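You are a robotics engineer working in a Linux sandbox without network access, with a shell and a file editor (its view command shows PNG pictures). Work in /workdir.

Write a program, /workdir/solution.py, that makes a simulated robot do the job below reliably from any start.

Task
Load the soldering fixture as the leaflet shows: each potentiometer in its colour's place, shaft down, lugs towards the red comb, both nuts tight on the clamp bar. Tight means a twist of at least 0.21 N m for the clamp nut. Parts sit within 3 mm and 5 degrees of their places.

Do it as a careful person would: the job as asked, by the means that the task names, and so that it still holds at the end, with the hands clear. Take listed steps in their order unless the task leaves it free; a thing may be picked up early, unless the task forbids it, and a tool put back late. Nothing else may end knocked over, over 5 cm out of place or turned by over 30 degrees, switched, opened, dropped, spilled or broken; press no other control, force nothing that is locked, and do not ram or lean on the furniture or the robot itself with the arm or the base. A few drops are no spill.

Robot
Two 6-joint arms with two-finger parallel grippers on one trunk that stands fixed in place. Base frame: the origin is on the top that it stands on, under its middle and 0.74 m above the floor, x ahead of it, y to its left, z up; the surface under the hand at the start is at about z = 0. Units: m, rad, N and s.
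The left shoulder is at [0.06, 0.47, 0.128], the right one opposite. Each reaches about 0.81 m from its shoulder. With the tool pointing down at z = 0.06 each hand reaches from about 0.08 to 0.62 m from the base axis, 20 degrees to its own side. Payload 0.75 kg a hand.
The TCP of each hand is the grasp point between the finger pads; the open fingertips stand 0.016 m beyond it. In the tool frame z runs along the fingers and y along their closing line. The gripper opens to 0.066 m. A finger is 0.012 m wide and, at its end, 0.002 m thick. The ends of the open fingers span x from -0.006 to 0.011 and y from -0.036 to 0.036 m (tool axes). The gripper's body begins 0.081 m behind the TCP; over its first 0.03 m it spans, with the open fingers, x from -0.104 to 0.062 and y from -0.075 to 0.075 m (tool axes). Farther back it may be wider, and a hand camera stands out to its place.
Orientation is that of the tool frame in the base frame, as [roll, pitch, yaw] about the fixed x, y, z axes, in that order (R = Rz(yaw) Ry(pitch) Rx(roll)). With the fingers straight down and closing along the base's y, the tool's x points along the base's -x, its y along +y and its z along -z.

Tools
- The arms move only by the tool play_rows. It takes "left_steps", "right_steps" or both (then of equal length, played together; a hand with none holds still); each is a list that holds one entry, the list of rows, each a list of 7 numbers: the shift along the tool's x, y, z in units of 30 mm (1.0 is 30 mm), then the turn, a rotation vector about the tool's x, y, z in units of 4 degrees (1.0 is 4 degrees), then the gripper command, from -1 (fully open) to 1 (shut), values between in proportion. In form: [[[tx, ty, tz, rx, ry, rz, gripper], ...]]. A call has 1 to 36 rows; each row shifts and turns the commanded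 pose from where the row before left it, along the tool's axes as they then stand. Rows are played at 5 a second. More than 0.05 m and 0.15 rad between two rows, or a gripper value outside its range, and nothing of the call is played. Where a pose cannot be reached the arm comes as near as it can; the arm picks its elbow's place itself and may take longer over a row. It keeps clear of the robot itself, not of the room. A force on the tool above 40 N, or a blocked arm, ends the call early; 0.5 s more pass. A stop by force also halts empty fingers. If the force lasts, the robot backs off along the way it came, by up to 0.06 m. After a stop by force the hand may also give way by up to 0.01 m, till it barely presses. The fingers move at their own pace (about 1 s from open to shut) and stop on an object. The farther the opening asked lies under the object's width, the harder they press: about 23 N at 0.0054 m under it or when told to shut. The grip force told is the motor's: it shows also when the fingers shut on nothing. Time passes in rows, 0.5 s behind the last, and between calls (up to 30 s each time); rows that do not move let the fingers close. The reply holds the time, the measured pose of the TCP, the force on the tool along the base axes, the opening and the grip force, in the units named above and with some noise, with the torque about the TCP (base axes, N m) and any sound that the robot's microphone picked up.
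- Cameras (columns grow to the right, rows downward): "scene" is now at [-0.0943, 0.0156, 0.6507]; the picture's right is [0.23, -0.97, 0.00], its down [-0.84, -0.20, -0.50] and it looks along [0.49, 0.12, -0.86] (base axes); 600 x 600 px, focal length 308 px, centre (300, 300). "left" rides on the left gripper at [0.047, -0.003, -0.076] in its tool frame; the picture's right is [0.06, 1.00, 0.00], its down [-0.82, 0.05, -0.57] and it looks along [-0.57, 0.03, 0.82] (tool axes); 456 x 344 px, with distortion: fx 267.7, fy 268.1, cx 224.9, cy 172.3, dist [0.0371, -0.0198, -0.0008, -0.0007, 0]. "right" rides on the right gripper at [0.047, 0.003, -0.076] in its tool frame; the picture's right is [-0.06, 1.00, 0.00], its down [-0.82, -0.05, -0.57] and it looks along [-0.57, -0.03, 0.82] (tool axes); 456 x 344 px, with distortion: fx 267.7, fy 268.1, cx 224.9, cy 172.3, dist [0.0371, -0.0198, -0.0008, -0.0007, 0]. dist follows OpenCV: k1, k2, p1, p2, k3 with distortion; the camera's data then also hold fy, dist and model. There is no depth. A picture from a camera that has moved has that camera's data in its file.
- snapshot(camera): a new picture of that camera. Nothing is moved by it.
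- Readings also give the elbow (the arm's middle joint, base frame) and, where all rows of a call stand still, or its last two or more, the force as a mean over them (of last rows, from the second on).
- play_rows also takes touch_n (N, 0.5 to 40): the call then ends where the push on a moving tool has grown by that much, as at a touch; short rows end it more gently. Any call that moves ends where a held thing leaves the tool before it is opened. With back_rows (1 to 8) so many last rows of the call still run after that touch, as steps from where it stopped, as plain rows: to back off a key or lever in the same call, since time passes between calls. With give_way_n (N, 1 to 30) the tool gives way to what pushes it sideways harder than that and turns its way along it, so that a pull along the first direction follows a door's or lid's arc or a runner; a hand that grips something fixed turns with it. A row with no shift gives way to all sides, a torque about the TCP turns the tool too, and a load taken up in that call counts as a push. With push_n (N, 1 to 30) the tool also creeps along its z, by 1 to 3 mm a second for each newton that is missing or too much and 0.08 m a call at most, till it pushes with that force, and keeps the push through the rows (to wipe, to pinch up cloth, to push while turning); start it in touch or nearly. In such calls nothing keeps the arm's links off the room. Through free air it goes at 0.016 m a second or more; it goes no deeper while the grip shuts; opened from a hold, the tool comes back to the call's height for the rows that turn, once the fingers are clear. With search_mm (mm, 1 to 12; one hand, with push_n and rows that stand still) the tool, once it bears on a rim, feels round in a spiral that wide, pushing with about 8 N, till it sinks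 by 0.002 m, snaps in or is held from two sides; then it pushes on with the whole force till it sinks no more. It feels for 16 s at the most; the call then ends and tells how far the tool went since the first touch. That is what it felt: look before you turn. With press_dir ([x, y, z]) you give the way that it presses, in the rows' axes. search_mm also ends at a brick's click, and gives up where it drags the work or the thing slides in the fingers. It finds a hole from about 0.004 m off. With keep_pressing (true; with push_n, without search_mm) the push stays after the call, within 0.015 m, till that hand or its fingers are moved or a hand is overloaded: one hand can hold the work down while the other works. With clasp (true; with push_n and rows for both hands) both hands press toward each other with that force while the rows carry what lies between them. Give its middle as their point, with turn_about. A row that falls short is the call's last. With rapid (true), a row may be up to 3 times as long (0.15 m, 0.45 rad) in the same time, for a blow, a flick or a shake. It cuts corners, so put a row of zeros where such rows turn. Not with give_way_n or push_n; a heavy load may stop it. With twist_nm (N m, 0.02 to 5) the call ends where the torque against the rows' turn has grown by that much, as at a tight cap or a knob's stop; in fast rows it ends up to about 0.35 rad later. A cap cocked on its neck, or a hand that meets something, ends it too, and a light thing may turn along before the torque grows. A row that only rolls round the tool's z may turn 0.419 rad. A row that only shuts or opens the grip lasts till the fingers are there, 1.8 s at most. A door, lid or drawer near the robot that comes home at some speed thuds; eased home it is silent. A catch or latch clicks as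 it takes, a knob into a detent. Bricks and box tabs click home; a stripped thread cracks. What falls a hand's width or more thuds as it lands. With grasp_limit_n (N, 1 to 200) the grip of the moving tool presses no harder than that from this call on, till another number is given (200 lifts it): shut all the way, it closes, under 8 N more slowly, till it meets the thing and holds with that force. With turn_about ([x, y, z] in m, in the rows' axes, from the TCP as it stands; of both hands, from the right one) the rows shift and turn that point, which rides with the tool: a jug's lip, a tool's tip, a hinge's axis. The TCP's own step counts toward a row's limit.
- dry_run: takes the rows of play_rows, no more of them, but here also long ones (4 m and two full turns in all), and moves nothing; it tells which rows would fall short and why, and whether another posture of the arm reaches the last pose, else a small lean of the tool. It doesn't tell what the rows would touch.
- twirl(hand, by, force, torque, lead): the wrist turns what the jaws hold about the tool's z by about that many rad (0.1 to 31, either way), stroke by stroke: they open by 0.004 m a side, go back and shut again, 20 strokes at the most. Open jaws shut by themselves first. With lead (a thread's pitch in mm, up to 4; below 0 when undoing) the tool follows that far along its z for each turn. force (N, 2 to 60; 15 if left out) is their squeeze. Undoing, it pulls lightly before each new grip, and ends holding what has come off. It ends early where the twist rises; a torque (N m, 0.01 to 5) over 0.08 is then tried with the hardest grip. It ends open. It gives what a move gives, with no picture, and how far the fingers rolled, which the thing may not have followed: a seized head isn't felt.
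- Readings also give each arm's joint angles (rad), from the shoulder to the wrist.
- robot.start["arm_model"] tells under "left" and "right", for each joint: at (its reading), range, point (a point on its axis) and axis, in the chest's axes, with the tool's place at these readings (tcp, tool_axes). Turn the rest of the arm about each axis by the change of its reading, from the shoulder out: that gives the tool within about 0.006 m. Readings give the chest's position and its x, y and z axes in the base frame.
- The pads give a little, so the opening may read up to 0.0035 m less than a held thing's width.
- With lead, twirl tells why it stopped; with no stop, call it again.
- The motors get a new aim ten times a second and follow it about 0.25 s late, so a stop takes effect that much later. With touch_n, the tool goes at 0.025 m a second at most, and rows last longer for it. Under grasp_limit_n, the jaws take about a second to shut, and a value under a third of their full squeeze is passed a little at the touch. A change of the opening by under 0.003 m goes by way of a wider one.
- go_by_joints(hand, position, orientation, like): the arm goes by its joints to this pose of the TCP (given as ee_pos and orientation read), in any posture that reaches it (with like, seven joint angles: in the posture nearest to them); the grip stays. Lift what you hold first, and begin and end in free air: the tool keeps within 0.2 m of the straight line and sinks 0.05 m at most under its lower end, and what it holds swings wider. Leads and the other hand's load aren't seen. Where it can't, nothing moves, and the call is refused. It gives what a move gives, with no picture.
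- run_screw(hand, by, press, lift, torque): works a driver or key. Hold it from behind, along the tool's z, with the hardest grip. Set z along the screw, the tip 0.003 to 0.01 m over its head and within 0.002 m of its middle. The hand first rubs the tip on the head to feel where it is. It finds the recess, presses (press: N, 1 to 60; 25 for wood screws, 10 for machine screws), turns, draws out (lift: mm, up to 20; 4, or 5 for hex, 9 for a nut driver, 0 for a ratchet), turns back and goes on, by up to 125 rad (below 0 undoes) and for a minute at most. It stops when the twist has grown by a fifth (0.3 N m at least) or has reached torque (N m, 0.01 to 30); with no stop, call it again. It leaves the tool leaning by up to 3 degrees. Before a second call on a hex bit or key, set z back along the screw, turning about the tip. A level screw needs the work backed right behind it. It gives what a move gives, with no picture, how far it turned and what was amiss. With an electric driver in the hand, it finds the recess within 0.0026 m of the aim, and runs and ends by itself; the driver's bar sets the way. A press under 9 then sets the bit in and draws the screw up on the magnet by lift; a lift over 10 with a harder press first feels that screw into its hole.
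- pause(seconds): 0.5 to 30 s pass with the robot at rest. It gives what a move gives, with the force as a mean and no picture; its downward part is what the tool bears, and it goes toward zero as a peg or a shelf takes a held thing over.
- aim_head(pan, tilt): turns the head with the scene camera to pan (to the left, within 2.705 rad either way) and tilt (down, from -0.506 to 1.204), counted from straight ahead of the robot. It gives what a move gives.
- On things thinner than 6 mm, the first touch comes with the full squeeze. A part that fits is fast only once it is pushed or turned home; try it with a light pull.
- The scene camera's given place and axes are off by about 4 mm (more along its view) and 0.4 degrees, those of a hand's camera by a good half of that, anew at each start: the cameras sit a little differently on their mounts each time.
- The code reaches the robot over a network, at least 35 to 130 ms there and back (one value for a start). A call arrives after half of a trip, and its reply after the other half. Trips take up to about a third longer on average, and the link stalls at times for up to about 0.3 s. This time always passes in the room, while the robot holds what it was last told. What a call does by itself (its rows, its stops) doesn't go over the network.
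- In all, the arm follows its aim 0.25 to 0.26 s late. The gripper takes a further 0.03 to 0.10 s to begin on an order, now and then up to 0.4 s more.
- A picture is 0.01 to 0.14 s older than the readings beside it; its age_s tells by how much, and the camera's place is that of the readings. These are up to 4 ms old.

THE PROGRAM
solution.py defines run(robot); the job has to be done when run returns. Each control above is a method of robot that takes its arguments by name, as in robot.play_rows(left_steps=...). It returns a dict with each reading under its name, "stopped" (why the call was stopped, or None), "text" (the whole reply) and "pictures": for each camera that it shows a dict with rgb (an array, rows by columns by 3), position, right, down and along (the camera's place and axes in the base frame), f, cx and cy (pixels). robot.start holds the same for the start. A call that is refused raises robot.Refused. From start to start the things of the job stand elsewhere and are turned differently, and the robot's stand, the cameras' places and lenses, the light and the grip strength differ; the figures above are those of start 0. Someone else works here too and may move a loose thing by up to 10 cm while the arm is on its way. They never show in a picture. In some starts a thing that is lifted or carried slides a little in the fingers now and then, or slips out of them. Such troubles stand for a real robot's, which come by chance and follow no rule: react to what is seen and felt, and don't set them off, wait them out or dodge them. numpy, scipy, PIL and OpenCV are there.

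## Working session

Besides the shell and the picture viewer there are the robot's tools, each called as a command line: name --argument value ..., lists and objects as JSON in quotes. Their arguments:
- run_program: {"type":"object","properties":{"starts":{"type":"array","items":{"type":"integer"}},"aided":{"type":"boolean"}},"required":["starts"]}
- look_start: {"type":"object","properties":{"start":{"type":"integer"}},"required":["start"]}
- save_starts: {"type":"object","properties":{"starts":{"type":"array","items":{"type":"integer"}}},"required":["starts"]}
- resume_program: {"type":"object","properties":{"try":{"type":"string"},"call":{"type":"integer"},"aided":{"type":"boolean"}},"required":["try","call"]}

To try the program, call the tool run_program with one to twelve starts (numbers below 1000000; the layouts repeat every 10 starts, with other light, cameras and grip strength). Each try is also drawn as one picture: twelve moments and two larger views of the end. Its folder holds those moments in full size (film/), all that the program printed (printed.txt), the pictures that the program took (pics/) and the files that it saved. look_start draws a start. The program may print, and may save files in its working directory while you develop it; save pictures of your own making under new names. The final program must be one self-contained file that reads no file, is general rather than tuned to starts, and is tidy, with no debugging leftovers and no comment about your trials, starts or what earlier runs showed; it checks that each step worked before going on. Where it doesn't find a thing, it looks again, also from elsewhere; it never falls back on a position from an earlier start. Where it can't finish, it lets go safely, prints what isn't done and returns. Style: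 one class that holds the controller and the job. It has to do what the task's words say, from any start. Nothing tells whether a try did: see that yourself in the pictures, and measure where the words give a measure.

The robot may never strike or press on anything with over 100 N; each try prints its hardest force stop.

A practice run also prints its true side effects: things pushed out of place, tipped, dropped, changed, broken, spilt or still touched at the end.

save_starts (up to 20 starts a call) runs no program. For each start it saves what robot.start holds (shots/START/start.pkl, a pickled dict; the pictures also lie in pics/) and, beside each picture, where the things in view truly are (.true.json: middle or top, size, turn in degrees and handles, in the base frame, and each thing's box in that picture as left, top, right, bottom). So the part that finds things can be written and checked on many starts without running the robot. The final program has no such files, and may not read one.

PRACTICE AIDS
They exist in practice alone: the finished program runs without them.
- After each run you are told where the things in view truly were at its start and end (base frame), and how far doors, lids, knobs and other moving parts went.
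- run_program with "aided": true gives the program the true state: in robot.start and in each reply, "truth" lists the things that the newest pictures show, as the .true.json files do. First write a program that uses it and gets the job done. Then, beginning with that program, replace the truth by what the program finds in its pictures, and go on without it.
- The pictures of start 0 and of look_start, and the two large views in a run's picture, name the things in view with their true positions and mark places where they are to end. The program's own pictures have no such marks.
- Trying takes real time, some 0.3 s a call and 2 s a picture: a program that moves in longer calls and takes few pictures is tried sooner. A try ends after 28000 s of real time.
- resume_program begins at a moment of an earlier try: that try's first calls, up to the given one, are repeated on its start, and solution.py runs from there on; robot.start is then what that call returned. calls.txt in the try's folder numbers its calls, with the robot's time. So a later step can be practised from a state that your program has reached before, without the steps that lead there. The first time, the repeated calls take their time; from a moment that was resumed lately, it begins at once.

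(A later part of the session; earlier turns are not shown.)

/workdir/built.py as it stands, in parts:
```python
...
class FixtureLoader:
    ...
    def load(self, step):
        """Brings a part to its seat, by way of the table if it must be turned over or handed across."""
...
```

```bash
cd /workdir && cat runs/006_start0/printed.txt | head -300; ls runs/006_start0 | head -80
```

```text
[0 0s]   fit 1 ['left'] {'finger-1': 1.0, 'finger1': 0.99} dl 0.00 0.00 0.00 0.00 0.00 0.00
[0 0s]   fit 2 ['right'] {'finger-1': 0.98, 'finger1': 0.98} dr 0.00 0.00 0.00 0.00 0.00 0.00
[0 0s]   fit 3 ['scene'] {'plate': 0.99}
[0 0s]   fit 4 ['scene'] {'leaflet': 0.99}
[0 0s]   fit 5 ['scene'] {'rack': 1.0}
[1 2s]   route right 0.018 2 [ 330. -420.  280.] [ 0.18 -0.27  1.68 -0.    1.73  0.18] 0.0
[2 4s]   glide r 5  dq [ 3.31 -1.42  9.41  0.07 -5.03  2.9 ] miss mm [-0.82  0.79 -2.4 ] F [-0.1, -0.5, -2.9]
[3 4s]   fit 6 ['scene'] {'plate': 0.99, 'rack': 1.0}
[3 4s]   fit 7 ['scene'] {'nest': 0.88}
[3 4s]   fit 8 ['scene'] {'comb': 0.95}
[3 4s]   fit 9 ['scene'] {'clamp': 0.98}
[3 4s]   fit 10 ['scene'] {'nut 9': 1.0}
[3 4s]   fit 11 ['scene'] {'nut 10': 1.0}
[3 4s]   route right 0.018 2 [ 212.55 -123.84  240.2 ] [ 1.16  0.06  1.45 -0.    1.63  0.63] 0.0
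[4 11s]   glide r 10  dq [ -0.28   0.7  -15.48   2.14   2.34   0.86] miss mm [0.68 2.34 4.39] F [-1.5, -4.7, -2.7]
[5 11s]   fit 12 ['right'] {'plate': 1.0, 'nest': 0.95, 'comb': 1.0, 'clamp': 0.94, 'nut 9': 1.0, 'nut 10': 1.0} dr 4.82 -3.51 -0.36 -0.13 0.66 1.96
[5 11s]   route right 0.018 2 [214.08 -74.43 149.4 ] [ 1.32  0.1   1.75 -0.29  1.05  0.87] 0.0
[6 13s]   glide r 7  dq [-11.73  -2.76   7.07  11.76   1.48 -20.84] miss mm [ 2.16 -3.67 -1.81] F [0.1, 1.1, 3.0]
[7 13s]   fit 13 ['right'] {'plate': 1.0, 'nest': 0.99, 'clamp': 1.0, 'nut 9': 0.91} dr -0.34 0.57 0.73 -0.05 0.18 0.05
[7 13s]   route right 0.018 2 [ 245.32 -139.18  144.97] [1.02 0.21 1.59 0.07 1.49 0.45] 0.0
[8 16s]   glide r 7  dq [ 5.62 -1.85  9.24 -6.49 -3.57  9.35] miss mm [-1.7  -1.18 -1.92] F [-2.1, -4.3, -1.1]
[9 16s]   fit 14 ['right'] {'plate': 1.0, 'nest': 1.0, 'comb': 0.93, 'clamp': 0.74, 'nut 9': 1.0} dr 0.15 0.15 0.00 0.10 0.01 -0.04
[9 16s]   route right 0.018 2 [ 212.53 -131.52  144.57] [ 1.15  0.08  1.75 -0.01  1.3  -0.63] 0.0
[10 19s]   glide r 12  dq [  8.78   8.06   1.28 -14.97  -3.77   4.16] miss mm [-0.15  0.66 -3.36] F [2.0, 4.4, 0.8]
[11 19s]   fit 15 ['right'] {'plate': 1.0, 'nest': 1.0, 'nut 10': 1.0} dr 1.32 -0.08 0.57 -0.07 -0.04 0.06
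[11 19s]   route right 0.018 2 [ 330. -420.  280.] [ 0.19 -0.27  1.68 -0.01  1.72  0.16] 0.0
[12 24s]   glide r 17  dq [-5.6   3.38 -6.97  7.48  6.27  3.39] miss mm [0.33 0.01 1.15] F [0.8, -0.1, -1.9]
[13 24s]   route left 0.018 2 [283.93 304.23 242.92] [-0.54 -0.13  1.69 -0.14  1.8  -0.56] 0.0
[14 26s]   glide l 6  dq [  2.04 -10.57   5.77   1.63  -1.14   2.32] miss mm [-1.3   1.8   1.35] F [-2.2, 1.4, -2.2]
[15 26s]   fit 16 ['left'] {'plate': 0.88, 'rack': 1.0} dl 3.84 -10.46 1.41 2.65 -0.70 0.29
[15 26s]   route left 0.018 2 [275.36 343.21 152.9 ] [-0.32 -0.38  2.23 -0.23  1.25  1.33] 0.0
[16 31s]   glide l 16  dq [-2.72 12.42 -3.23 -2.81  1.03 -3.01] miss mm [ 0.48 -1.43 -1.99] F [2.9, -1.3, 0.1]
[17 31s]   fit 17 ['left'] {'plate': 0.91, 'rack': 1.0, 'nest': 0.67, 'comb': 0.79, 'clamp': 0.59, 'nut 9': 0.94, 'nut 10': 0.95} dl 0.92 -1.21 -0.69 -0.48 -0.21 0.19
[17 31s]   route left 0.018 2 [287.85 294.4  133.02] [-0.55 -0.01  1.93 -0.1   1.49 -0.51] 0.0
[18 35s]   glide l 16  dq [-4.04  7.02 -7.33  0.42 -0.92 -0.41] miss mm [ 1.36 -2.12 -0.37] F [-2.4, 2.9, -1.0]
[19 35s]   fit 18 ['left'] {'plate': 0.9, 'rack': 0.99} dl 1.40 0.26 0.50 0.12 -0.08 0.01
[19 35s]   route left 0.018 2 [229.15   9.53 131.87] [-1.29  0.33  1.48  0.31  1.13 -0.87] 0.0
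[20 38s]   glide l 10  dq [ 3.46  7.39 -9.39 -1.64  2.5  -2.81] miss mm [ 1.91 -1.34 -0.64] F [-1.3, 4.0, -0.1]
[21 38s]   fit 19 ['left'] {'plate': 1.0, 'nest': 1.0, 'comb': 0.9, 'clamp': 0.96, 'nut 9': 0.87} dl -3.76 4.94 2.61 -0.49 0.19 -0.02
[21 38s] CHECKPOINT prepared 21
[21 38s] plan nest 203.41 -106.04 -0.05 0.00 -0.02 -4.18 left grasp -4.12 0.00 21.41 179.32 -0.00 15.69 seat 0.1
[21 38s]   route left 0.018 3 [ 199.29 -105.74   49.36] [-1.38  0.98  0.59  0.2   1.56  1.83] 0.3
[22 45s]   glide l 28  dq [ -1.21   9.77 -12.56   0.18  15.06   4.68] miss mm [-0.88  1.11 -2.02] F [-1.7, 8.6, -0.5]
[24 45s]   fit 20 ['left', 'scene'] {'plate': 1.0, 'rack': 1.0, 'nest': 0.99, 'comb': 0.96, 'clamp': 1.0, 'nut 10': 1.0} dl -0.28 0.30 1.42 -0.17 -0.06 -0.04
[24 45s] SETBACK the nest part has been moved
[24 45s]   route left 0.018 3 [330. 420. 280.] [-0.18 -0.24  1.65  0.03  1.77 -0.18] 0.3
[25 53s]   glide l 31  dq [ -6.73 -19.46  28.55   5.86 -11.69 -10.11] miss mm [-5.05  0.16 -3.05] F [3.7, -1.1, 2.1]
[26 53s]   fit 21 ['scene'] {'plate': 0.99, 'rack': 0.99, 'nest': 0.88, 'comb': 0.96, 'clamp': 0.99, 'nut 9': 1.0, 'nut 10': 1.0}
[26 53s]   fit 22 ['scene'] {'nest': 0.88}
[26 53s]   fit 23 ['scene'] {'comb': 0.94}
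[26 53s]   fit 24 ['scene'] {'clamp': 0.99}
[26 53s] plan nest 203.17 -106.41 0.00 -0.00 -0.00 -4.33 left grasp -4.12 0.00 21.41 179.32 -0.00 15.69 seat 0.1
[26 53s]   route left 0.018 3 [ 199.05 -106.1    49.41] [-1.38  0.99  0.57  0.2   1.57  1.83] 0.3
[27 64s]   glide l 31  dq [ 0.39 -5.76 12.06 -3.55  0.27  0.12] miss mm [-0.83  1.85 -0.44] F [-1.4, 8.0, -0.5]
[29 64s]   fit 25 ['left', 'scene'] {'plate': 1.0, 'rack': 1.0, 'nest': 0.99, 'comb': 0.95, 'clamp': 1.0, 'nut 10': 1.0} dl -0.26 0.16 0.27 -0.08 -0.01 -0.01
[29 64s] SETBACK the nest part has been moved
[29 64s]   route left 0.018 3 [330. 420. 280.] [-0.18 -0.24  1.65  0.04  1.77 -0.18] 0.3
[30 72s]   glide l 31  dq [10.15 13.08 -9.17  2.88  3.51 11.35] miss mm [ 3.23  2.95 -0.97] F [3.0, -0.6, 1.8]
[31 72s]   fit 26 ['scene'] {'plate': 0.99, 'rack': 0.99, 'nest': 0.87, 'comb': 0.95, 'clamp': 0.99, 'nut 9': 1.0, 'nut 10': 1.0}
[31 72s]   fit 27 ['scene'] {'nest': 0.88}
[31 72s]   fit 28 ['scene'] {'comb': 0.96}
[31 72s]   fit 29 ['scene'] {'clamp': 0.99}
[31 72s] CHECKPOINT the nest bar 31
[31 72s] plan comb 292.16 -279.06 -0.00 -0.00 0.00 2.50 right grasp 2.60 0.00 22.00 0.00 180.00 0.00 spot 86.00 74.00 0.00 0.00 0.00 90.00 0.9
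[31 72s]   route right 0.018 3 [ 294.76 -278.95   50.  ] [ 0.69  0.01  2.2  -0.01  0.92  0.61] 0.3
[32 81s]   glide r 13  dq [ 5.04 -5.73  0.65 -2.07 -0.79 13.99] miss mm [-0.49  1.15  1.58] F [1.3, 0.1, 2.9]
[34 81s]   fit 30 ['right', 'scene'] {'plate': 0.99, 'rack': 1.0, 'nest': 0.88, 'comb': 0.9, 'clamp': 0.99, 'nut 9': 1.0, 'nut 10': 1.0} dr 0.21 -0.35 -0.32 -0.03 -0.19 0.03
[35 83s]   glide r 5  dq [ -0.6    7.59  -5.31  -2.57  -0.46 -13.54] miss mm [ 1.45  0.46 -1.13] F [1.0, 0.6, 1.9]
[36 84s]   glide r 1  dq [-0.47 -0.24  4.33  0.86 -4.3  -0.42] miss mm [-0.64 -0.56 -0.89] F [0.2, 2.0, -0.2]
[37 85s]   glide r 1  dq [-0.4  -0.2   5.04  4.49  3.19 -4.1 ] miss mm [-2.38 -1.25 -1.03] F [-1.5, -2.1, -0.3]
[38 86s]   glide r 1  dq [-1.98  0.64 -3.78  2.09  1.15 -6.6 ] miss mm [1.13 0.56 0.65] F [-2.5, -1.9, -0.7]
[39 87s]   glide r 1  dq [-1.83 -2.08 -1.51 -2.61 -0.21  5.43] miss mm [ 1.27 -0.18  0.97] F [-1.9, -1.2, -0.3]
[40 88s]   grip right 0 0.0135 23.0
[41 90s]   glide r 5  dq [ 1.6  -0.01 -3.3   1.4   9.05  1.62] miss mm [-0.89  0.19  0.81] F [-0.4, -0.7, -4.8]
[41 90s]   route right 0.018 3 [86.   78.13 53.07] [ 1.52  0.79  0.92 -0.01  1.42 -0.08] 0.4
[42 96s]   glide r 21  dq [ 0.4  11.6  -7.49  0.07  3.61  2.03] miss mm [-0.21  0.21 -4.18] F [-0.1, -8.0, -1.5]
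[44 96s]   fit 31 ['right', 'scene'] {'plate': 0.97, 'rack': 1.0, 'nest': 0.96, 'comb': 0.97, 'clamp': 0.95, 'nut 9': 1.0, 'nut 10': 0.89} dr 0.72 -0.42 -1.30 -0.01 0.08 0.02 | in hand 0.19 -0.08 0.69 0.22 0.09 0.23
[45 98s]   glide r 4  dq [-0.76 -0.55 -0.83  0.39  3.51 -3.63] miss mm [ 0.33 -0.44  0.55] F [-0.5, 2.6, 1.3]
[46 99s]   glide r 1  dq [ 0.63  4.54 -2.53  0.05  1.6  -2.74] miss mm [-0.36 -0.1  -1.76] F [0.8, 2.1, 0.4]
[47 100s]   glide r 1  dq [ 1.46  0.49  8.75 -3.68 -2.83  5.97] miss mm [-0.15 -1.82 -2.81] F [0.5, -6.7, -1.7]
[48 101s]   glide r 1  dq [ 1.35  0.48  4.26  4.7  -4.13 -3.02] miss mm [-1.67 -0.3  -1.52] F [-0.4, -6.9, -1.0]
[49 102s]   glide r 1  dq [ 0.08 -0.37 -0.93  4.5  -0.89  0.82] miss mm [-0.9   0.5   0.47] F [-1.1, -7.6, -2.5]
[50 103s]   glide r 4 touch dq [-2.2  -5.5   8.5  -4.78 -6.7  -1.41] miss mm [ 2.12 -0.45  0.56] F [-0.4, -2.2, 7.8]
[50 103s] release comb 0.00 0.00 -0.65 -0.02 -0.24 -0.08
[51 105s]   grip right 0.025 0.0254 0.1
[52 107s]   glide r 5  dq [ 0.37 -9.87 -1.12  0.34 -0.48  1.87] miss mm [-0.24  1.14  5.78] F [0.0, 0.3, -3.2]
[52 107s] plan comb 87.24 74.66 0.00 0.00 0.00 90.00 left grasp -2.60 0.00 22.00 -180.00 0.00 0.00 seat 0.1
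[52 107s]   route right 0.018 3 [ 330. -420.  280.] [ 0.19 -0.27  1.68 -0.01  1.71  0.15] 0.2
[53 113s]   glide r 21  dq [ 9.33  5.51 13.65  0.1  -4.3   5.63] miss mm [-0.96  2.41 -5.54] F [4.6, 0.7, 2.5]
[53 113s]   route left 0.018 3 [87.24 72.06 50.  ] [-1.49  0.28  1.81  0.03  1.09  0.08] 0.3
[54 118s]   glide l 19  dq [ 0.98 -7.82  1.75 -2.99  1.73  1.32] miss mm [-0.17  0.34  2.66] F [0.6, -0.8, 1.9]
[56 118s]   fit 32 ['left', 'scene'] {'plate': 1.0, 'rack': 1.0, 'nest': 0.93, 'comb': 0.89, 'clamp': 0.98, 'nut 9': 1.0, 'nut 10': 0.93} dl -3.10 -1.04 -0.49 0.08 -0.33 0.22
[57 120s]   glide l 1  dq [ 4.07  1.52 -3.78 -1.32  2.89  1.31] miss mm [ 1.44 -0.5   0.37] F [-1.1, -0.7, 1.3]
[58 121s]   glide l 4  dq [-0.44 -2.42  4.23 -0.12 -8.45 -5.87] miss mm [-0.16 -0.39 -0.08] F [0.3, 0.2, 1.2]
[59 122s]   glide l 1  dq [-0.14  2.48  2.28 -0.84  5.36  4.07] miss mm [-0.4   2.15 -1.53] F [1.2, 0.4, 1.7]
[60 123s]   glide l 1  dq [-2.86  0.18  3.68  2.5  -1.79 -1.04] miss mm [-0.81  0.95 -0.98] F [0.6, 3.2, 0.1]
[61 124s]   glide l 1  dq [-3.42  0.41 -1.74  1.51 -2.7  -0.22] miss mm [-1.   -1.24  0.26] F [0.0, 3.8, 0.0]
[62 125s]   glide l 1  dq [-1.62 -0.73 -7.   -3.    5.14  1.33] miss mm [-0.99 -1.73  2.02] F [-0.5, 3.4, 0.6]
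[63 126s]   grip left 0 0.0135 23.1
[64 128s]   glide l 5  dq [ 3.01  2.71 -5.87  0.16 -0.4   7.26] miss mm [ 1.4  -1.79  0.45] F [-0.7, -0.3, -3.7]
[64 128s]   route left 0.018 3 [230.48 134.46  64.14] [-1.09  0.2   1.88  0.03  1.1  -2.66] 0.4
[65 135s]   glide l 32  dq [ 0.62 -5.37  5.28 -4.78 -1.16  4.89] miss mm [-1.12  0.82  0.65] F [1.3, -2.3, -2.7]
[65 135s]   route right 0.018 2 [210.92 -53.71  98.77] [ 1.28  0.1   2.   -0.23  0.54  0.36] 0.0
[66 139s]   glide r 13  dq [ -2.15 -20.27   1.7  -11.86   4.67  10.81] miss mm [ 2.   -1.36  8.18] F [1.1, 0.4, 2.0]
[69 139s]   fit 33 ['left', 'right', 'scene'] {'plate': 0.99, 'rack': 0.99, 'nest': 0.88, 'comb': 0.89, 'clamp': 0.99, 'nut 9': 0.81, 'nut 10': 0.89} dl -0.05 1.04 0.61 -0.05 0.11 -0.04 dr -0.23 -0.29 0.84 -0.06 -0.12 0.03 | in hand -1.92 -0.10 -0.16 0.21 0.14 0.02
[70 142s]   glide l 4  dq [-2.95  2.58  0.59  2.1   1.03 -3.06] miss mm [-0.96  0.17 -1.14] F [-1.3, 2.6, -0.9]
[73 142s]   fit 34 ['left', 'right', 'scene'] {'plate': 0.99, 'rack': 0.97, 'nest': 0.88, 'comb': 0.9, 'clamp': 1.0, 'nut 9': 0.77, 'nut 10': 0.95} dl -0.09 -0.03 -0.02 0.01 -0.01 0.01 dr 0.07 0.52 0.14 -0.04 0.01 -0.05 | in hand 0.52 0.02 0.20 0.03 -0.00 -0.01
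[73 142s] enter from 0.13 0.33 3.93 0.07 0.35 -0.15
[74 143s]   glide l 1  dq [-2.13  2.75 -5.52  4.18  5.99 -3.06] miss mm [ 0.17 -0.53  0.37] F [2.1, -3.9, -2.6]
[75 144s]   glide l 1  dq [-0.45 -1.32  3.57 -2.56 -5.49  3.55] miss mm [-0.56 -0.23 -0.41] F [1.8, -4.4, -1.0]
[76 145s]   glide l 1  dq [ 0.58 -2.09  2.34  3.09 -2.41 -8.41] miss mm [0.56 0.52 0.19] F [1.7, -2.8, -2.9]
[77 146s]   glide l 1  dq [ 2.13  0.05  1.39 -3.17 -6.2   1.99] miss mm [ 0.6  -0.52 -0.36] F [1.8, -4.4, -1.9]
[78 147s]   glide l 1  dq [ 2.64 -0.43  1.17 -4.58 -4.7   8.53] miss mm [ 0.47 -0.38 -0.12] F [2.5, -3.6, -1.7]
[79 148s]   glide l 1  dq [-4.32 -2.57  2.57  4.67  2.53 -3.43] miss mm [-1.33  0.68  0.31] F [0.0, -1.7, -3.0]
[80 149s]   glide l 3 touch dq [-0.85 -6.   -0.21 -0.64 -3.15  2.56] miss mm [ 0.17 -1.26  2.32] F [-0.5, 0.8, 2.1]
[80 149s] entered 3.29 -0.63 -1.70 -3.29 0.63 0.28 -0.37
[81 151s]   glide l 5 touch dq [-3.18 -5.31 -2.04  5.01  8.51 -5.78] miss mm [-0.57  0.22  2.53] F [0.3, -1.1, 11.5]
[81 151s] release comb -0.30 -0.49 1.02 0.18 0.17 -0.01
[82 152s]   grip left 0.025 0.0254 0.0
[83 154s]   glide l 5  dq [ 2.23 -1.8  -4.02  1.06  3.05  5.45] miss mm [ 1.33 -0.29  1.74] F [-0.3, 0.5, -2.7]
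[84 154s]   fit 35 ['left'] {'plate': 1.0, 'rack': 1.0, 'comb': 0.89} dl -0.16 -0.02 0.26 -0.03 0.03 -0.02
[84 154s] CHECKPOINT the comb 84
[84 154s]   route right 0.018 2 [ 330. -420.  280.] [ 0.18 -0.27  1.68 -0.01  1.72  0.15] 0.0
[85 158s]   glide r 13  dq [ -8.91  -3.63  10.45  -0.61  -7.47 -10.23] miss mm [-0.18 -2.63 -2.1 ] F [0.3, 1.0, -3.4]
[85 158s]   route left 0.018 3 [377.73 179.29  86.84] [-0.73  0.34  1.58  0.04  1.26 -2.3 ] 0.3
[86 161s]   glide l 10  dq [-0.6  -3.28  6.37  0.43 -4.03 -3.35] miss mm [-0.87  0.52 -0.36] F [-3.0, 2.7, -0.1]
[87 161s]   fit 36 ['left'] {'plate': 0.83, 'rack': 1.0} dl 1.09 0.37 0.52 -0.18 -0.10 -0.04
[87 161s]   fit 37 ['left'] {'green 2': 0.99} dl -0.04 0.02 0.08 -0.00 -0.01 0.00
[87 161s]   fit 38 ['left'] {'green 2': 0.99} dl -0.27 0.20 0.69 -0.01 -0.09 0.05
[87 161s]   fit 39 ['left'] {'blue 7': 1.0} dl -0.04 0.02 0.05 0.00 -0.00 0.00
[87 161s] plan green 2 383.04 177.36 0.03 0.05 0.02 38.05 left grasp -0.00 -0.13 42.24 122.05 122.05 -10.68 seat 0.2
[87 161s]   route left 0.018 3 [383.15 177.23  70.27] [-0.71  0.28  1.75 -0.01  0.99  0.22] 0.4
[88 169s]   glide l 26  dq [-0.3   6.4  -6.03 -0.58  8.5   5.13] miss mm [-0.22 -0.16 -1.28] F [0.9, -1.1, 2.0]
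[89 169s]   fit 40 ['left'] {'plate': 1.0, 'green 2': 1.0, 'nut 9': 0.6} dl -1.70 0.16 1.53 -0.09 -0.09 0.04
[90 170s]   glide l 5  dq [-0.76 -1.84  3.97  5.43 -2.5  -5.26] miss mm [-0.25  0.89 -0.3 ] F [0.5, -1.3, 1.9]
[91 171s]   glide l 1  dq [ 0.05 -1.4   0.9  -0.15  1.35 -2.34] miss mm [-0.36  0.3   0.31] F [0.4, -0.4, 1.7]
[92 172s]   glide l 1  dq [ 0.02 -0.52  0.43  0.01  2.36 -2.49] miss mm [-0.44  0.37  0.02] F [0.5, -0.5, 1.6]
[93 173s]   glide l 1  dq [-0.36  2.01 -0.23  1.53 -1.32 -2.16] miss mm [ 0.18 -0.04 -0.79] F [1.0, 0.0, 1.6]
[94 174s]   grip left 0 0.0155 23.2
[95 176s]   glide l 5  dq [-0.14  1.09 -3.31 -6.16 -0.38  4.49] miss mm [ 0.17 -1.54  0.59] F [-0.5, -0.5, -2.6]
[95 176s]   route left 0.018 3 [ 94.83 -98.46  77.37] [-1.49  0.69  1.04  0.    1.28  0.16] 0.5
[96 181s]   glide l 19  dq [ -1.68   7.06 -10.12   4.32  10.47  -8.29] miss mm [-0.14 -0.03 -1.05] F [0.2, 4.8, -0.1]
[97 181s]   fit 41 ['left'] {'nest': 1.0, 'clamp': 0.95, 'green 2': 0.95} dl 0.60 0.43 -0.48 -0.13 -0.03 0.14 | in hand -0.09 -0.93 0.77 -1.81 0.17 0.11
[98 183s]   glide l 5  dq [  0.82  -5.43  15.21   2.73 -10.21  -1.88] miss mm [ 0.88  1.45 -1.57] F [0.0, 6.6, -0.2]
[99 183s]   fit 42 ['left'] {'nest': 0.98, 'clamp': 0.97, 'green 2': 0.97} dl -0.49 -0.28 0.16 0.05 -0.12 0.01 | in hand 0.04 -0.23 0.08 -0.53 -0.04 0.02
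[99 183s] enter from 0.52 1.60 3.38 -0.63 -0.14 0.17
[100 184s]   glide l 1  dq [-0.47  1.46 -3.66 -2.78  5.22  4.19] miss mm [-0.83  0.16  0.22] F [0.3, 6.8, -1.8]
[101 185s]   glide l 1  dq [ 0.23  2.74 -2.69 -3.39  1.64  6.63] miss mm [-0.5  -0.21 -0.72] F [-1.3, 5.6, -1.0]
[102 185s]   glide l 1  dq [-0.03  0.28 -0.46 -0.77 -0.93  0.06] miss mm [-0.14 -0.29  0.02] F [-0.7, 3.4, 0.3]
[103 186s]   glide l 1  dq [ 0.16  0.01 -0.02 -0.81 -1.39  0.07] miss mm [-0.04 -0.28  0.04] F [1.1, 2.8, 0.3]
[104 187s]   glide l 1  dq [-0.05  0.33 -0.27 -0.28 -1.   -0.02] miss mm [-0.06 -0.25 -0.08] F [-0.2, -1.3, 0.6]
[105 188s]   glide l 1  dq [ 0.17 -0.31  0.25 -0.7  -0.67  0.12] miss mm [-0.03 -0.1   0.12] F [-0.2, -1.3, 0.4]
[106 189s]   glide l 3 touch dq [ -1.34 -11.16   2.22   6.69  -0.77  -1.97] miss mm [ 0.54 -0.29  5.63] F [0.3, -1.6, 2.2]
[106 189s] entered -0.33 0.68 0.28 0.33 0.22 -0.18 -0.03
[107 191s]   glide l 5  dq [ 0.25 -6.18 -6.2  -0.19  9.2  -4.3 ] miss mm [0.09 0.08 5.29] F [0.1, 1.8, -2.1]
[108 191s]   fit 43 ['left'] {'nest': 0.87, 'clamp': 0.99, 'green 2': 0.95} dl -1.60 0.19 0.23 -0.05 0.20 0.06 | in hand 0.01 -0.12 0.03 -0.24 -0.01 -0.03
[109 193s]   glide l 5  dq [ -0.3    5.48   3.99   2.76 -10.16   5.28] miss mm [ 0.42 -0.66 -4.14] F [-0.9, 3.2, -1.1]
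[110 193s]   fit 44 ['left'] {'nest': 0.94, 'clamp': 0.99, 'green 2': 0.97} dl -0.38 -0.09 -0.15 0.12 0.16 -0.11 | in hand 0.02 -0.01 0.04 -0.07 -0.02 0.02
[110 193s] enter from 0.44 0.21 1.00 0.07 -0.10 -0.15
[111 194s]   glide l 1  dq [-0.29  6.59 -6.63 -2.99 -0.69 -2.58] miss mm [-0.61 -1.41 -1.57] F [0.7, -1.8, -1.9]
[112 195s]   glide l 1  dq [ 0.46 -4.42 -3.81  3.82 -0.42  4.56] miss mm [ 1.09 -1.19  3.76] F [0.6, -7.8, 0.1]
[113 196s]   glide l 1  dq [-0.2   2.36 -2.43 -0.17 -3.93 -2.11] miss mm [-0.03 -1.23 -0.44] F [0.7, 1.3, 0.9]
[114 197s]   glide l 1  dq [-0.03 -2.21  4.02  4.97  0.5  -3.55] miss mm [ 0.85  1.03 -0.08] F [0.6, -7.9, -0.3]
[115 198s]   glide l 1  dq [-0.04 -4.07  6.3  -3.13 -1.11  4.4 ] miss mm [-0.71  1.03  0.31] F [0.1, -4.4, -1.3]
[116 199s]   glide l 1  dq [-0.13 -1.99  1.03 -3.28 -3.23 -0.82] miss mm [-0.65 -0.56  0.91] F [0.1, -4.6, -0.5]
[117 201s]   glide l 3 touch dq [  0.03  -9.87   7.87   2.9  -12.56  -0.96] miss mm [ 0.68 -1.1   3.42] F [-0.1, -1.4, 1.4]
[117 201s] entered 0.96 0.11 -1.44 -0.96 -0.90 -0.11 0.12
[118 202s]   glide l 5  dq [ 0.05  8.35  4.07  2.33  3.8  -0.85] miss mm [ 0.29  2.22 -6.17] F [-0.3, 5.2, -1.6]
[119 202s]   fit 45 ['left'] {'nest': 0.67, 'clamp': 0.99, 'green 2': 0.97} dl -0.73 0.06 -0.04 -0.05 0.07 0.14 | in hand 0.01 0.02 0.00 0.03 -0.03 0.01
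[120 204s]   glide l 1  dq [-0.43 -3.49 -2.12 -1.    3.12  0.35] miss mm [-0.43 -0.14  2.59] F [0.6, -7.6, -0.6]
[121 204s]   fit 46 ['left'] {'nest': 0.73, 'clamp': 0.96, 'green 2': 0.93} dl -0.66 0.05 0.06 0.00 0.14 0.06 | in hand -0.03 0.06 0.04 0.05 0.03 0.01
[121 204s] enter from -0.38 0.79 7.73 -0.02 0.01 -0.05
[122 205s]   glide l 1  dq [ 1.26 -4.72 -1.45  0.1  -7.64  3.18] miss mm [ 0.92 -2.08  3.41] F [0.0, 5.3, -1.1]
[123 206s]   glide l 1  dq [ 0.41 -1.29 -2.95  3.88  1.43  0.61] miss mm [ 1.   -0.44  1.63] F [0.3, -1.1, 1.2]
[124 206s]   glide l 1  dq [-0.36 -1.59 11.34  0.03 -5.73  0.02] miss mm [-0.33  1.58 -2.62] F [0.2, -3.1, 1.6]
[125 208s]   glide l 1  dq [ 0.63 -3.32  4.01 -3.1   2.26  0.94] miss mm [-0.34  1.21  0.52] F [0.5, -6.3, -0.4]
[126 208s]   glide l 1  dq [-0.04 -4.38  5.37 -1.9  -6.58 -0.35] miss mm [-0.35 -0.26  0.96] F [1.5, -7.5, -0.2]
[127 209s]   glide l 1  dq [-0.02 -2.08 -1.01  3.35  7.6  -0.03] miss mm [0.51 1.17 1.25] F [0.1, 1.1, -1.6]
[128 211s]   glide l 3 touch dq [-0.71 -3.14 -8.41  1.72  2.98 -0.52] miss mm [ 0.07 -1.75  4.42] F [-0.7, 2.7, 0.5]
[128 211s] entered 0.89 0.64 0.55 -0.89 -0.10 -0.09 -0.09
[129 213s]   glide l 5  dq [-1.72  5.94 -2.97  0.03 -3.66 -0.59] miss mm [-0.86 -1.19 -2.3 ] F [-0.4, -0.5, -2.7]
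[130 213s]   fit 47 ['left'] {'nest': 0.97, 'clamp': 0.99, 'green 2': 0.97} dl 0.91 0.10 -0.25 0.10 -0.02 -0.16 | in hand -0.00 -0.01 0.04 -0.06 0.01 0.02
[131 215s]   glide l 4  dq [-0.64 -5.38 -9.31  0.67  8.5  -3.9 ] miss mm [-0.17 -0.9   5.84] F [-0.9, 4.4, 0.1]
[132 215s]   fit 48 ['left'] {'nest': 0.96, 'clamp': 0.93, 'green 2': 0.95} dl 0.03 0.16 -0.12 0.04 -0.03 -0.05 | in hand -0.00 0.02 0.02 0.01 0.01 0.01
[132 215s] enter from -0.29 -0.01 10.88 -0.32 -0.01 0.26
[133 215s]   glide l 1  dq [ 0.48  0.18 -8.75 -0.96  2.11 -4.43] miss mm [ 0.24 -1.7   2.69] F [-1.5, 5.8, -0.4]
[134 216s]   glide l 1  dq [ 1.8  -0.4  -1.82 -0.39 -3.19  7.79] miss mm [ 1.03 -1.02  0.91] F [-0.1, 4.4, 0.1]
[135 217s]   glide l 1  dq [ 0.24 -0.68  0.44 -0.85 -2.3   2.69] miss mm [ 0.01 -0.39  0.31] F [-0.4, -1.5, 1.5]
[136 218s]   glide l 1  dq [ 0.16 -0.43  1.98 -0.1   0.97 -5.79] miss mm [ 0.03  0.65 -0.42] F [-0.3, 2.4, 1.4]
[137 219s]   glide l 1  dq [-0.09 -0.82  2.93 -0.32  0.05 -2.6 ] miss mm [-0.17  0.66 -0.48] F [-0.9, 5.1, 0.1]
[138 220s]   glide l 1  dq [-0.55  2.4  -1.36  1.56  2.16  0.29] miss mm [-0.04  0.24 -0.99] F [-0.1, 5.9, -0.2]
[139 221s]   glide l 3 touch dq [ 0.12 -0.43 -1.52 -0.39 -1.73  0.62] miss mm [ 0.06 -0.75  0.78] F [-0.5, 5.8, 0.1]
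[139 221s] entered 3.4 0.02 0.11 -3.40 0.89 0.36 -0.13
[140 223s]   glide l 6 touch dq [  0.57  -0.53 -12.92  -0.59   6.33  -0.66] miss mm [ 0.39 -2.18  4.28] F [0.4, 0.4, 12.9]
[140 223s] release green 2 0.57 -2.43 2.77 -0.41 -0.03 0.07
[141 224s]   grip left 0.027 0.0274 0.0
[142 226s]   glide l 5  dq [-0.67 -1.63  6.12  0.09 -5.48  0.81] miss mm [-0.38  0.29 -0.91] F [0.5, 0.6, -2.5]
[143 226s]   fit 49 ['left'] {'nest': 0.77, 'clamp': 0.98, 'green 2': 0.98} dl 1.30 -0.43 -0.07 0.02 -0.24 -0.05
[143 226s] CHECKPOINT the green potentiometer for place 1 143
calls.txt
cp_143.pkl
cp_21.pkl
cp_31.pkl
cp_84.pkl
f001_left.jpg
f002_right.jpg
f003_scene.jpg
f004_scene.jpg
f005_scene.jpg
f006_scene.jpg
f007_scene.jpg
f008_scene.jpg
f009_scene.jpg
f010_scene.jpg
f011_scene.jpg
f012_right.jpg
f013_right.jpg
f014_right.jpg
f015_right.jpg
f016_left.jpg
f017_left.jpg
f018_left.jpg
f019_left.jpg
f020_left.jpg
f020_scene.jpg
f021_scene.jpg
f022_scene.jpg
f023_scene.jpg
f024_scene.jpg
f025_left.jpg
f025_scene.jpg
f026_scene.jpg
f027_scene.jpg
f028_scene.jpg
f029_scene.jpg
f030_right.jpg
f030_scene.jpg
f031_right.jpg
f031_scene.jpg
f032_left.jpg
f032_scene.jpg
f033_left.jpg
f033_right.jpg
f033_scene.jpg
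f034_left.jpg
f034_right.jpg
f034_scene.jpg
f035_left.jpg
f036_left.jpg
f037_left.jpg
f038_left.jpg
f039_left.jpg
f040_left.jpg
f041_left.jpg
f042_left.jpg
f043_left.jpg
f044_left.jpg
f045_left.jpg
f046_left.jpg
f047_left.jpg
f048_left.jpg
f049_left.jpg
film
film.png
log.pkl
pics
printed.txt
solution.py
```

```bash
cd /workdir && cat dbg.py && cat > a6.py <<'EOF'
import pickle,sys,numpy as np
from dbg import *
exec(open('built.py').read()) if False else None
EOF
head -c 1500 runs/006_start0/calls.txt; python - <<'EOF'
import pickle
s,log=pickle.load(open('/workdir/runs/006_start0/log.pkl','rb'))
print(log[21][2]['text'])
EOF
```

```text
import glob,pickle,json,sys,time,cv2,numpy as np
np.set_printoptions(precision=2,suppress=True,linewidth=170)
def source(): return ''.join(open(f).read() for f in sorted(glob.glob('/workdir/src/[0-9]*.py')))
exec(compile(source(),'built.py','exec'));open('/workdir/built.py','w').write(source())
def draw(L,view,edges=None,sc=3,gamma=0.7):
    im=cv2.resize((255*(view.rgb.clip(0,255)/255)**gamma).astype(np.uint8)[...,::-1],None,fx=sc,fy=sc,interpolation=cv2.INTER_CUBIC)
    if view.camera!='scene':
        cs,_=cv2.findContours(L.free_pixels(view,0),cv2.RETR_LIST,cv2.CHAIN_APPROX_NONE)
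        cv2.drawContours(im,[np.int32((c+.5)*sc) for c in cs],-1,(255,100,0),1)
    for e in (L.edges if edges is None else edges):
        if e.view is not view: continue
        for i,p in enumerate(e.pixel):
            ok=hasattr(e,'miss') and e.trust[i]>0.2 and abs(e.miss[i])<1
            cv2.circle(im,tuple(np.int32(((p+.5)*sc-.5)*16).tolist()),12,(0,255,0) if ok else (0,0,255),-1,cv2.LINE_AA,4)
    return im
def sheet(ims,cols,out='/workdir/tmp/a.png'):
    h=max(i.shape[0] for i in ims);w=max(i.shape[1] for i in ims)
    ims=[np.pad(i,((0,h-i.shape[0]),(0,w-i.shape[1]),(0,0))) for i in ims]
    while len(ims)%cols: ims.append(ims[0]*0)
    cv2.imwrite(out,np.vstack([np.hstack(ims[i:i+cols]) for i in range(0,len(ims),cols)]))
def start(i): return pickle.load(open(f'/workdir/shots/{i}/start.pkl','rb'))
def truth(i):
    seen={}
    for c in ['scene','left','right']:
        for t in json.load(open(f'/workdir/shots/{i}/pics/000_{c}.true.json'))['things']: seen[(t['name'],tuple(t['centre']))]=t
    return list(seen.values())
1 2.3 s go_by_joints
2 4.1 s play_rows
3 4.1 s snapshot
4 11.0 s play_rows
5 11.0 s snapshot
6 13.4 s play_rows
7 13.4 s snapshot
8 15.8 s play_rows
9 15.8 s snapshot
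10 19.2 s play_rows
11 19.2 s snapshot
12 23.8 s play_rows
13 24.5 s go_by_joints
14 26.5 s play_rows
15 26.5 s snapshot
16 30.7 s play_rows
17 30.7 s snapshot
18 34.9 s play_rows
19 34.9 s snapshot
20 37.8 s play_rows
21 37.9 s snapshot
22 45.0 s play_rows
23 45.0 s snapshot
24 45.1 s snapshot
25 52.8 s play_rows
26 52.9 s snapshot
27 64.3 s play_rows
28 64.3 s snapshot
29 64.3 s snapshot
30 72.1 s play_rows
31 72.2 s snapshot
32 80.9 s play_rows
33 81.0 s snapshot
34 81.0 s snapshot
35 83.1 s play_rows
36 84.1 s play_rows
37 85.0 s play_rows
38 86.0 s play_rows
39 86.9 s play_rows
40 87.9 s play_rows
41 90.0 s play_rows
42 96.0 s play_rows
43 96.0 s snapshot
44 96.1 s snapshot
45 97.9 s play_rows
46 98.7 s play_rows
47 99.6 s play_rows
48 100.6 s play_rows
49 101.5 s play_rows
50 103.3 s play_rows
51 104.6 s play_rows
52 106.6 s play_rows
53 113.3 s play_rows
54 118.2 s play_rows
55 118.2 s snapshot
56 118.3 s snapshot
57 119.6 s play_rows
58 121.1 s play_rows
59 122.1 s play_rows
60 123.0 s play_rows
61 124.0 s play_rows
62 124.9 s play_rows
63 125.9 s play_rows
64 127.6 s play_rows
65 135.2 s play_rows
66 139.0 s play_rows
67 139.1 s snapshot
68 139.1 s snapshot
69 139.2 s snapshot
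70 141.5 s play_rows
71 141.5 s snapshot
72 141.6 s snapshot
73 141.6 s snapshot
74 143.0 s play_rows
75 143.9 s play_rows
76 14t: 45.0
left_ee_pos: [0.2072, -0.0957, 0.0479]
left_orientation: [-3.088, -0.197, -0.08]
left_wrist_force: [-1.7, 8.6, -0.5]
left_wrist_torque: [-0.05, -0.05, 0.01]
left_opening: 0.0389
left_grip_force: 0.0
left_joint angles: [1.386, 0.99, 0.0, 0.578, -0.204, 1.574, -1.833]
left_elbow: [0.1119, 0.1911, 0.243]
right_ee_pos: [0.3316, -0.4197, 0.2866]
right_orientation: [3.141, 0.021, -3.119]
right_wrist_force: [0.7, 0.8, -0.5]
right_wrist_torque: [0.0, 0.0, 0.04]
right_opening: 0.066
right_grip_force: 0.0
right_joint angles: [0.185, -0.271, 0.0, 1.663, -0.003, 1.73, 0.161]
right_elbow: [0.0371, -0.474, 0.4332]
left joints allow a turn about the tool's z of: [1.222, -4.887]
chest position: [-0.0, -0.0, 0.1278]
chest axes: [[1.0, 0.0, 0.0], [0.0, 1.0, 0.0], [0.0, 0.0, 1.0]]
head pan, tilt: [0.234, 1.044]
```

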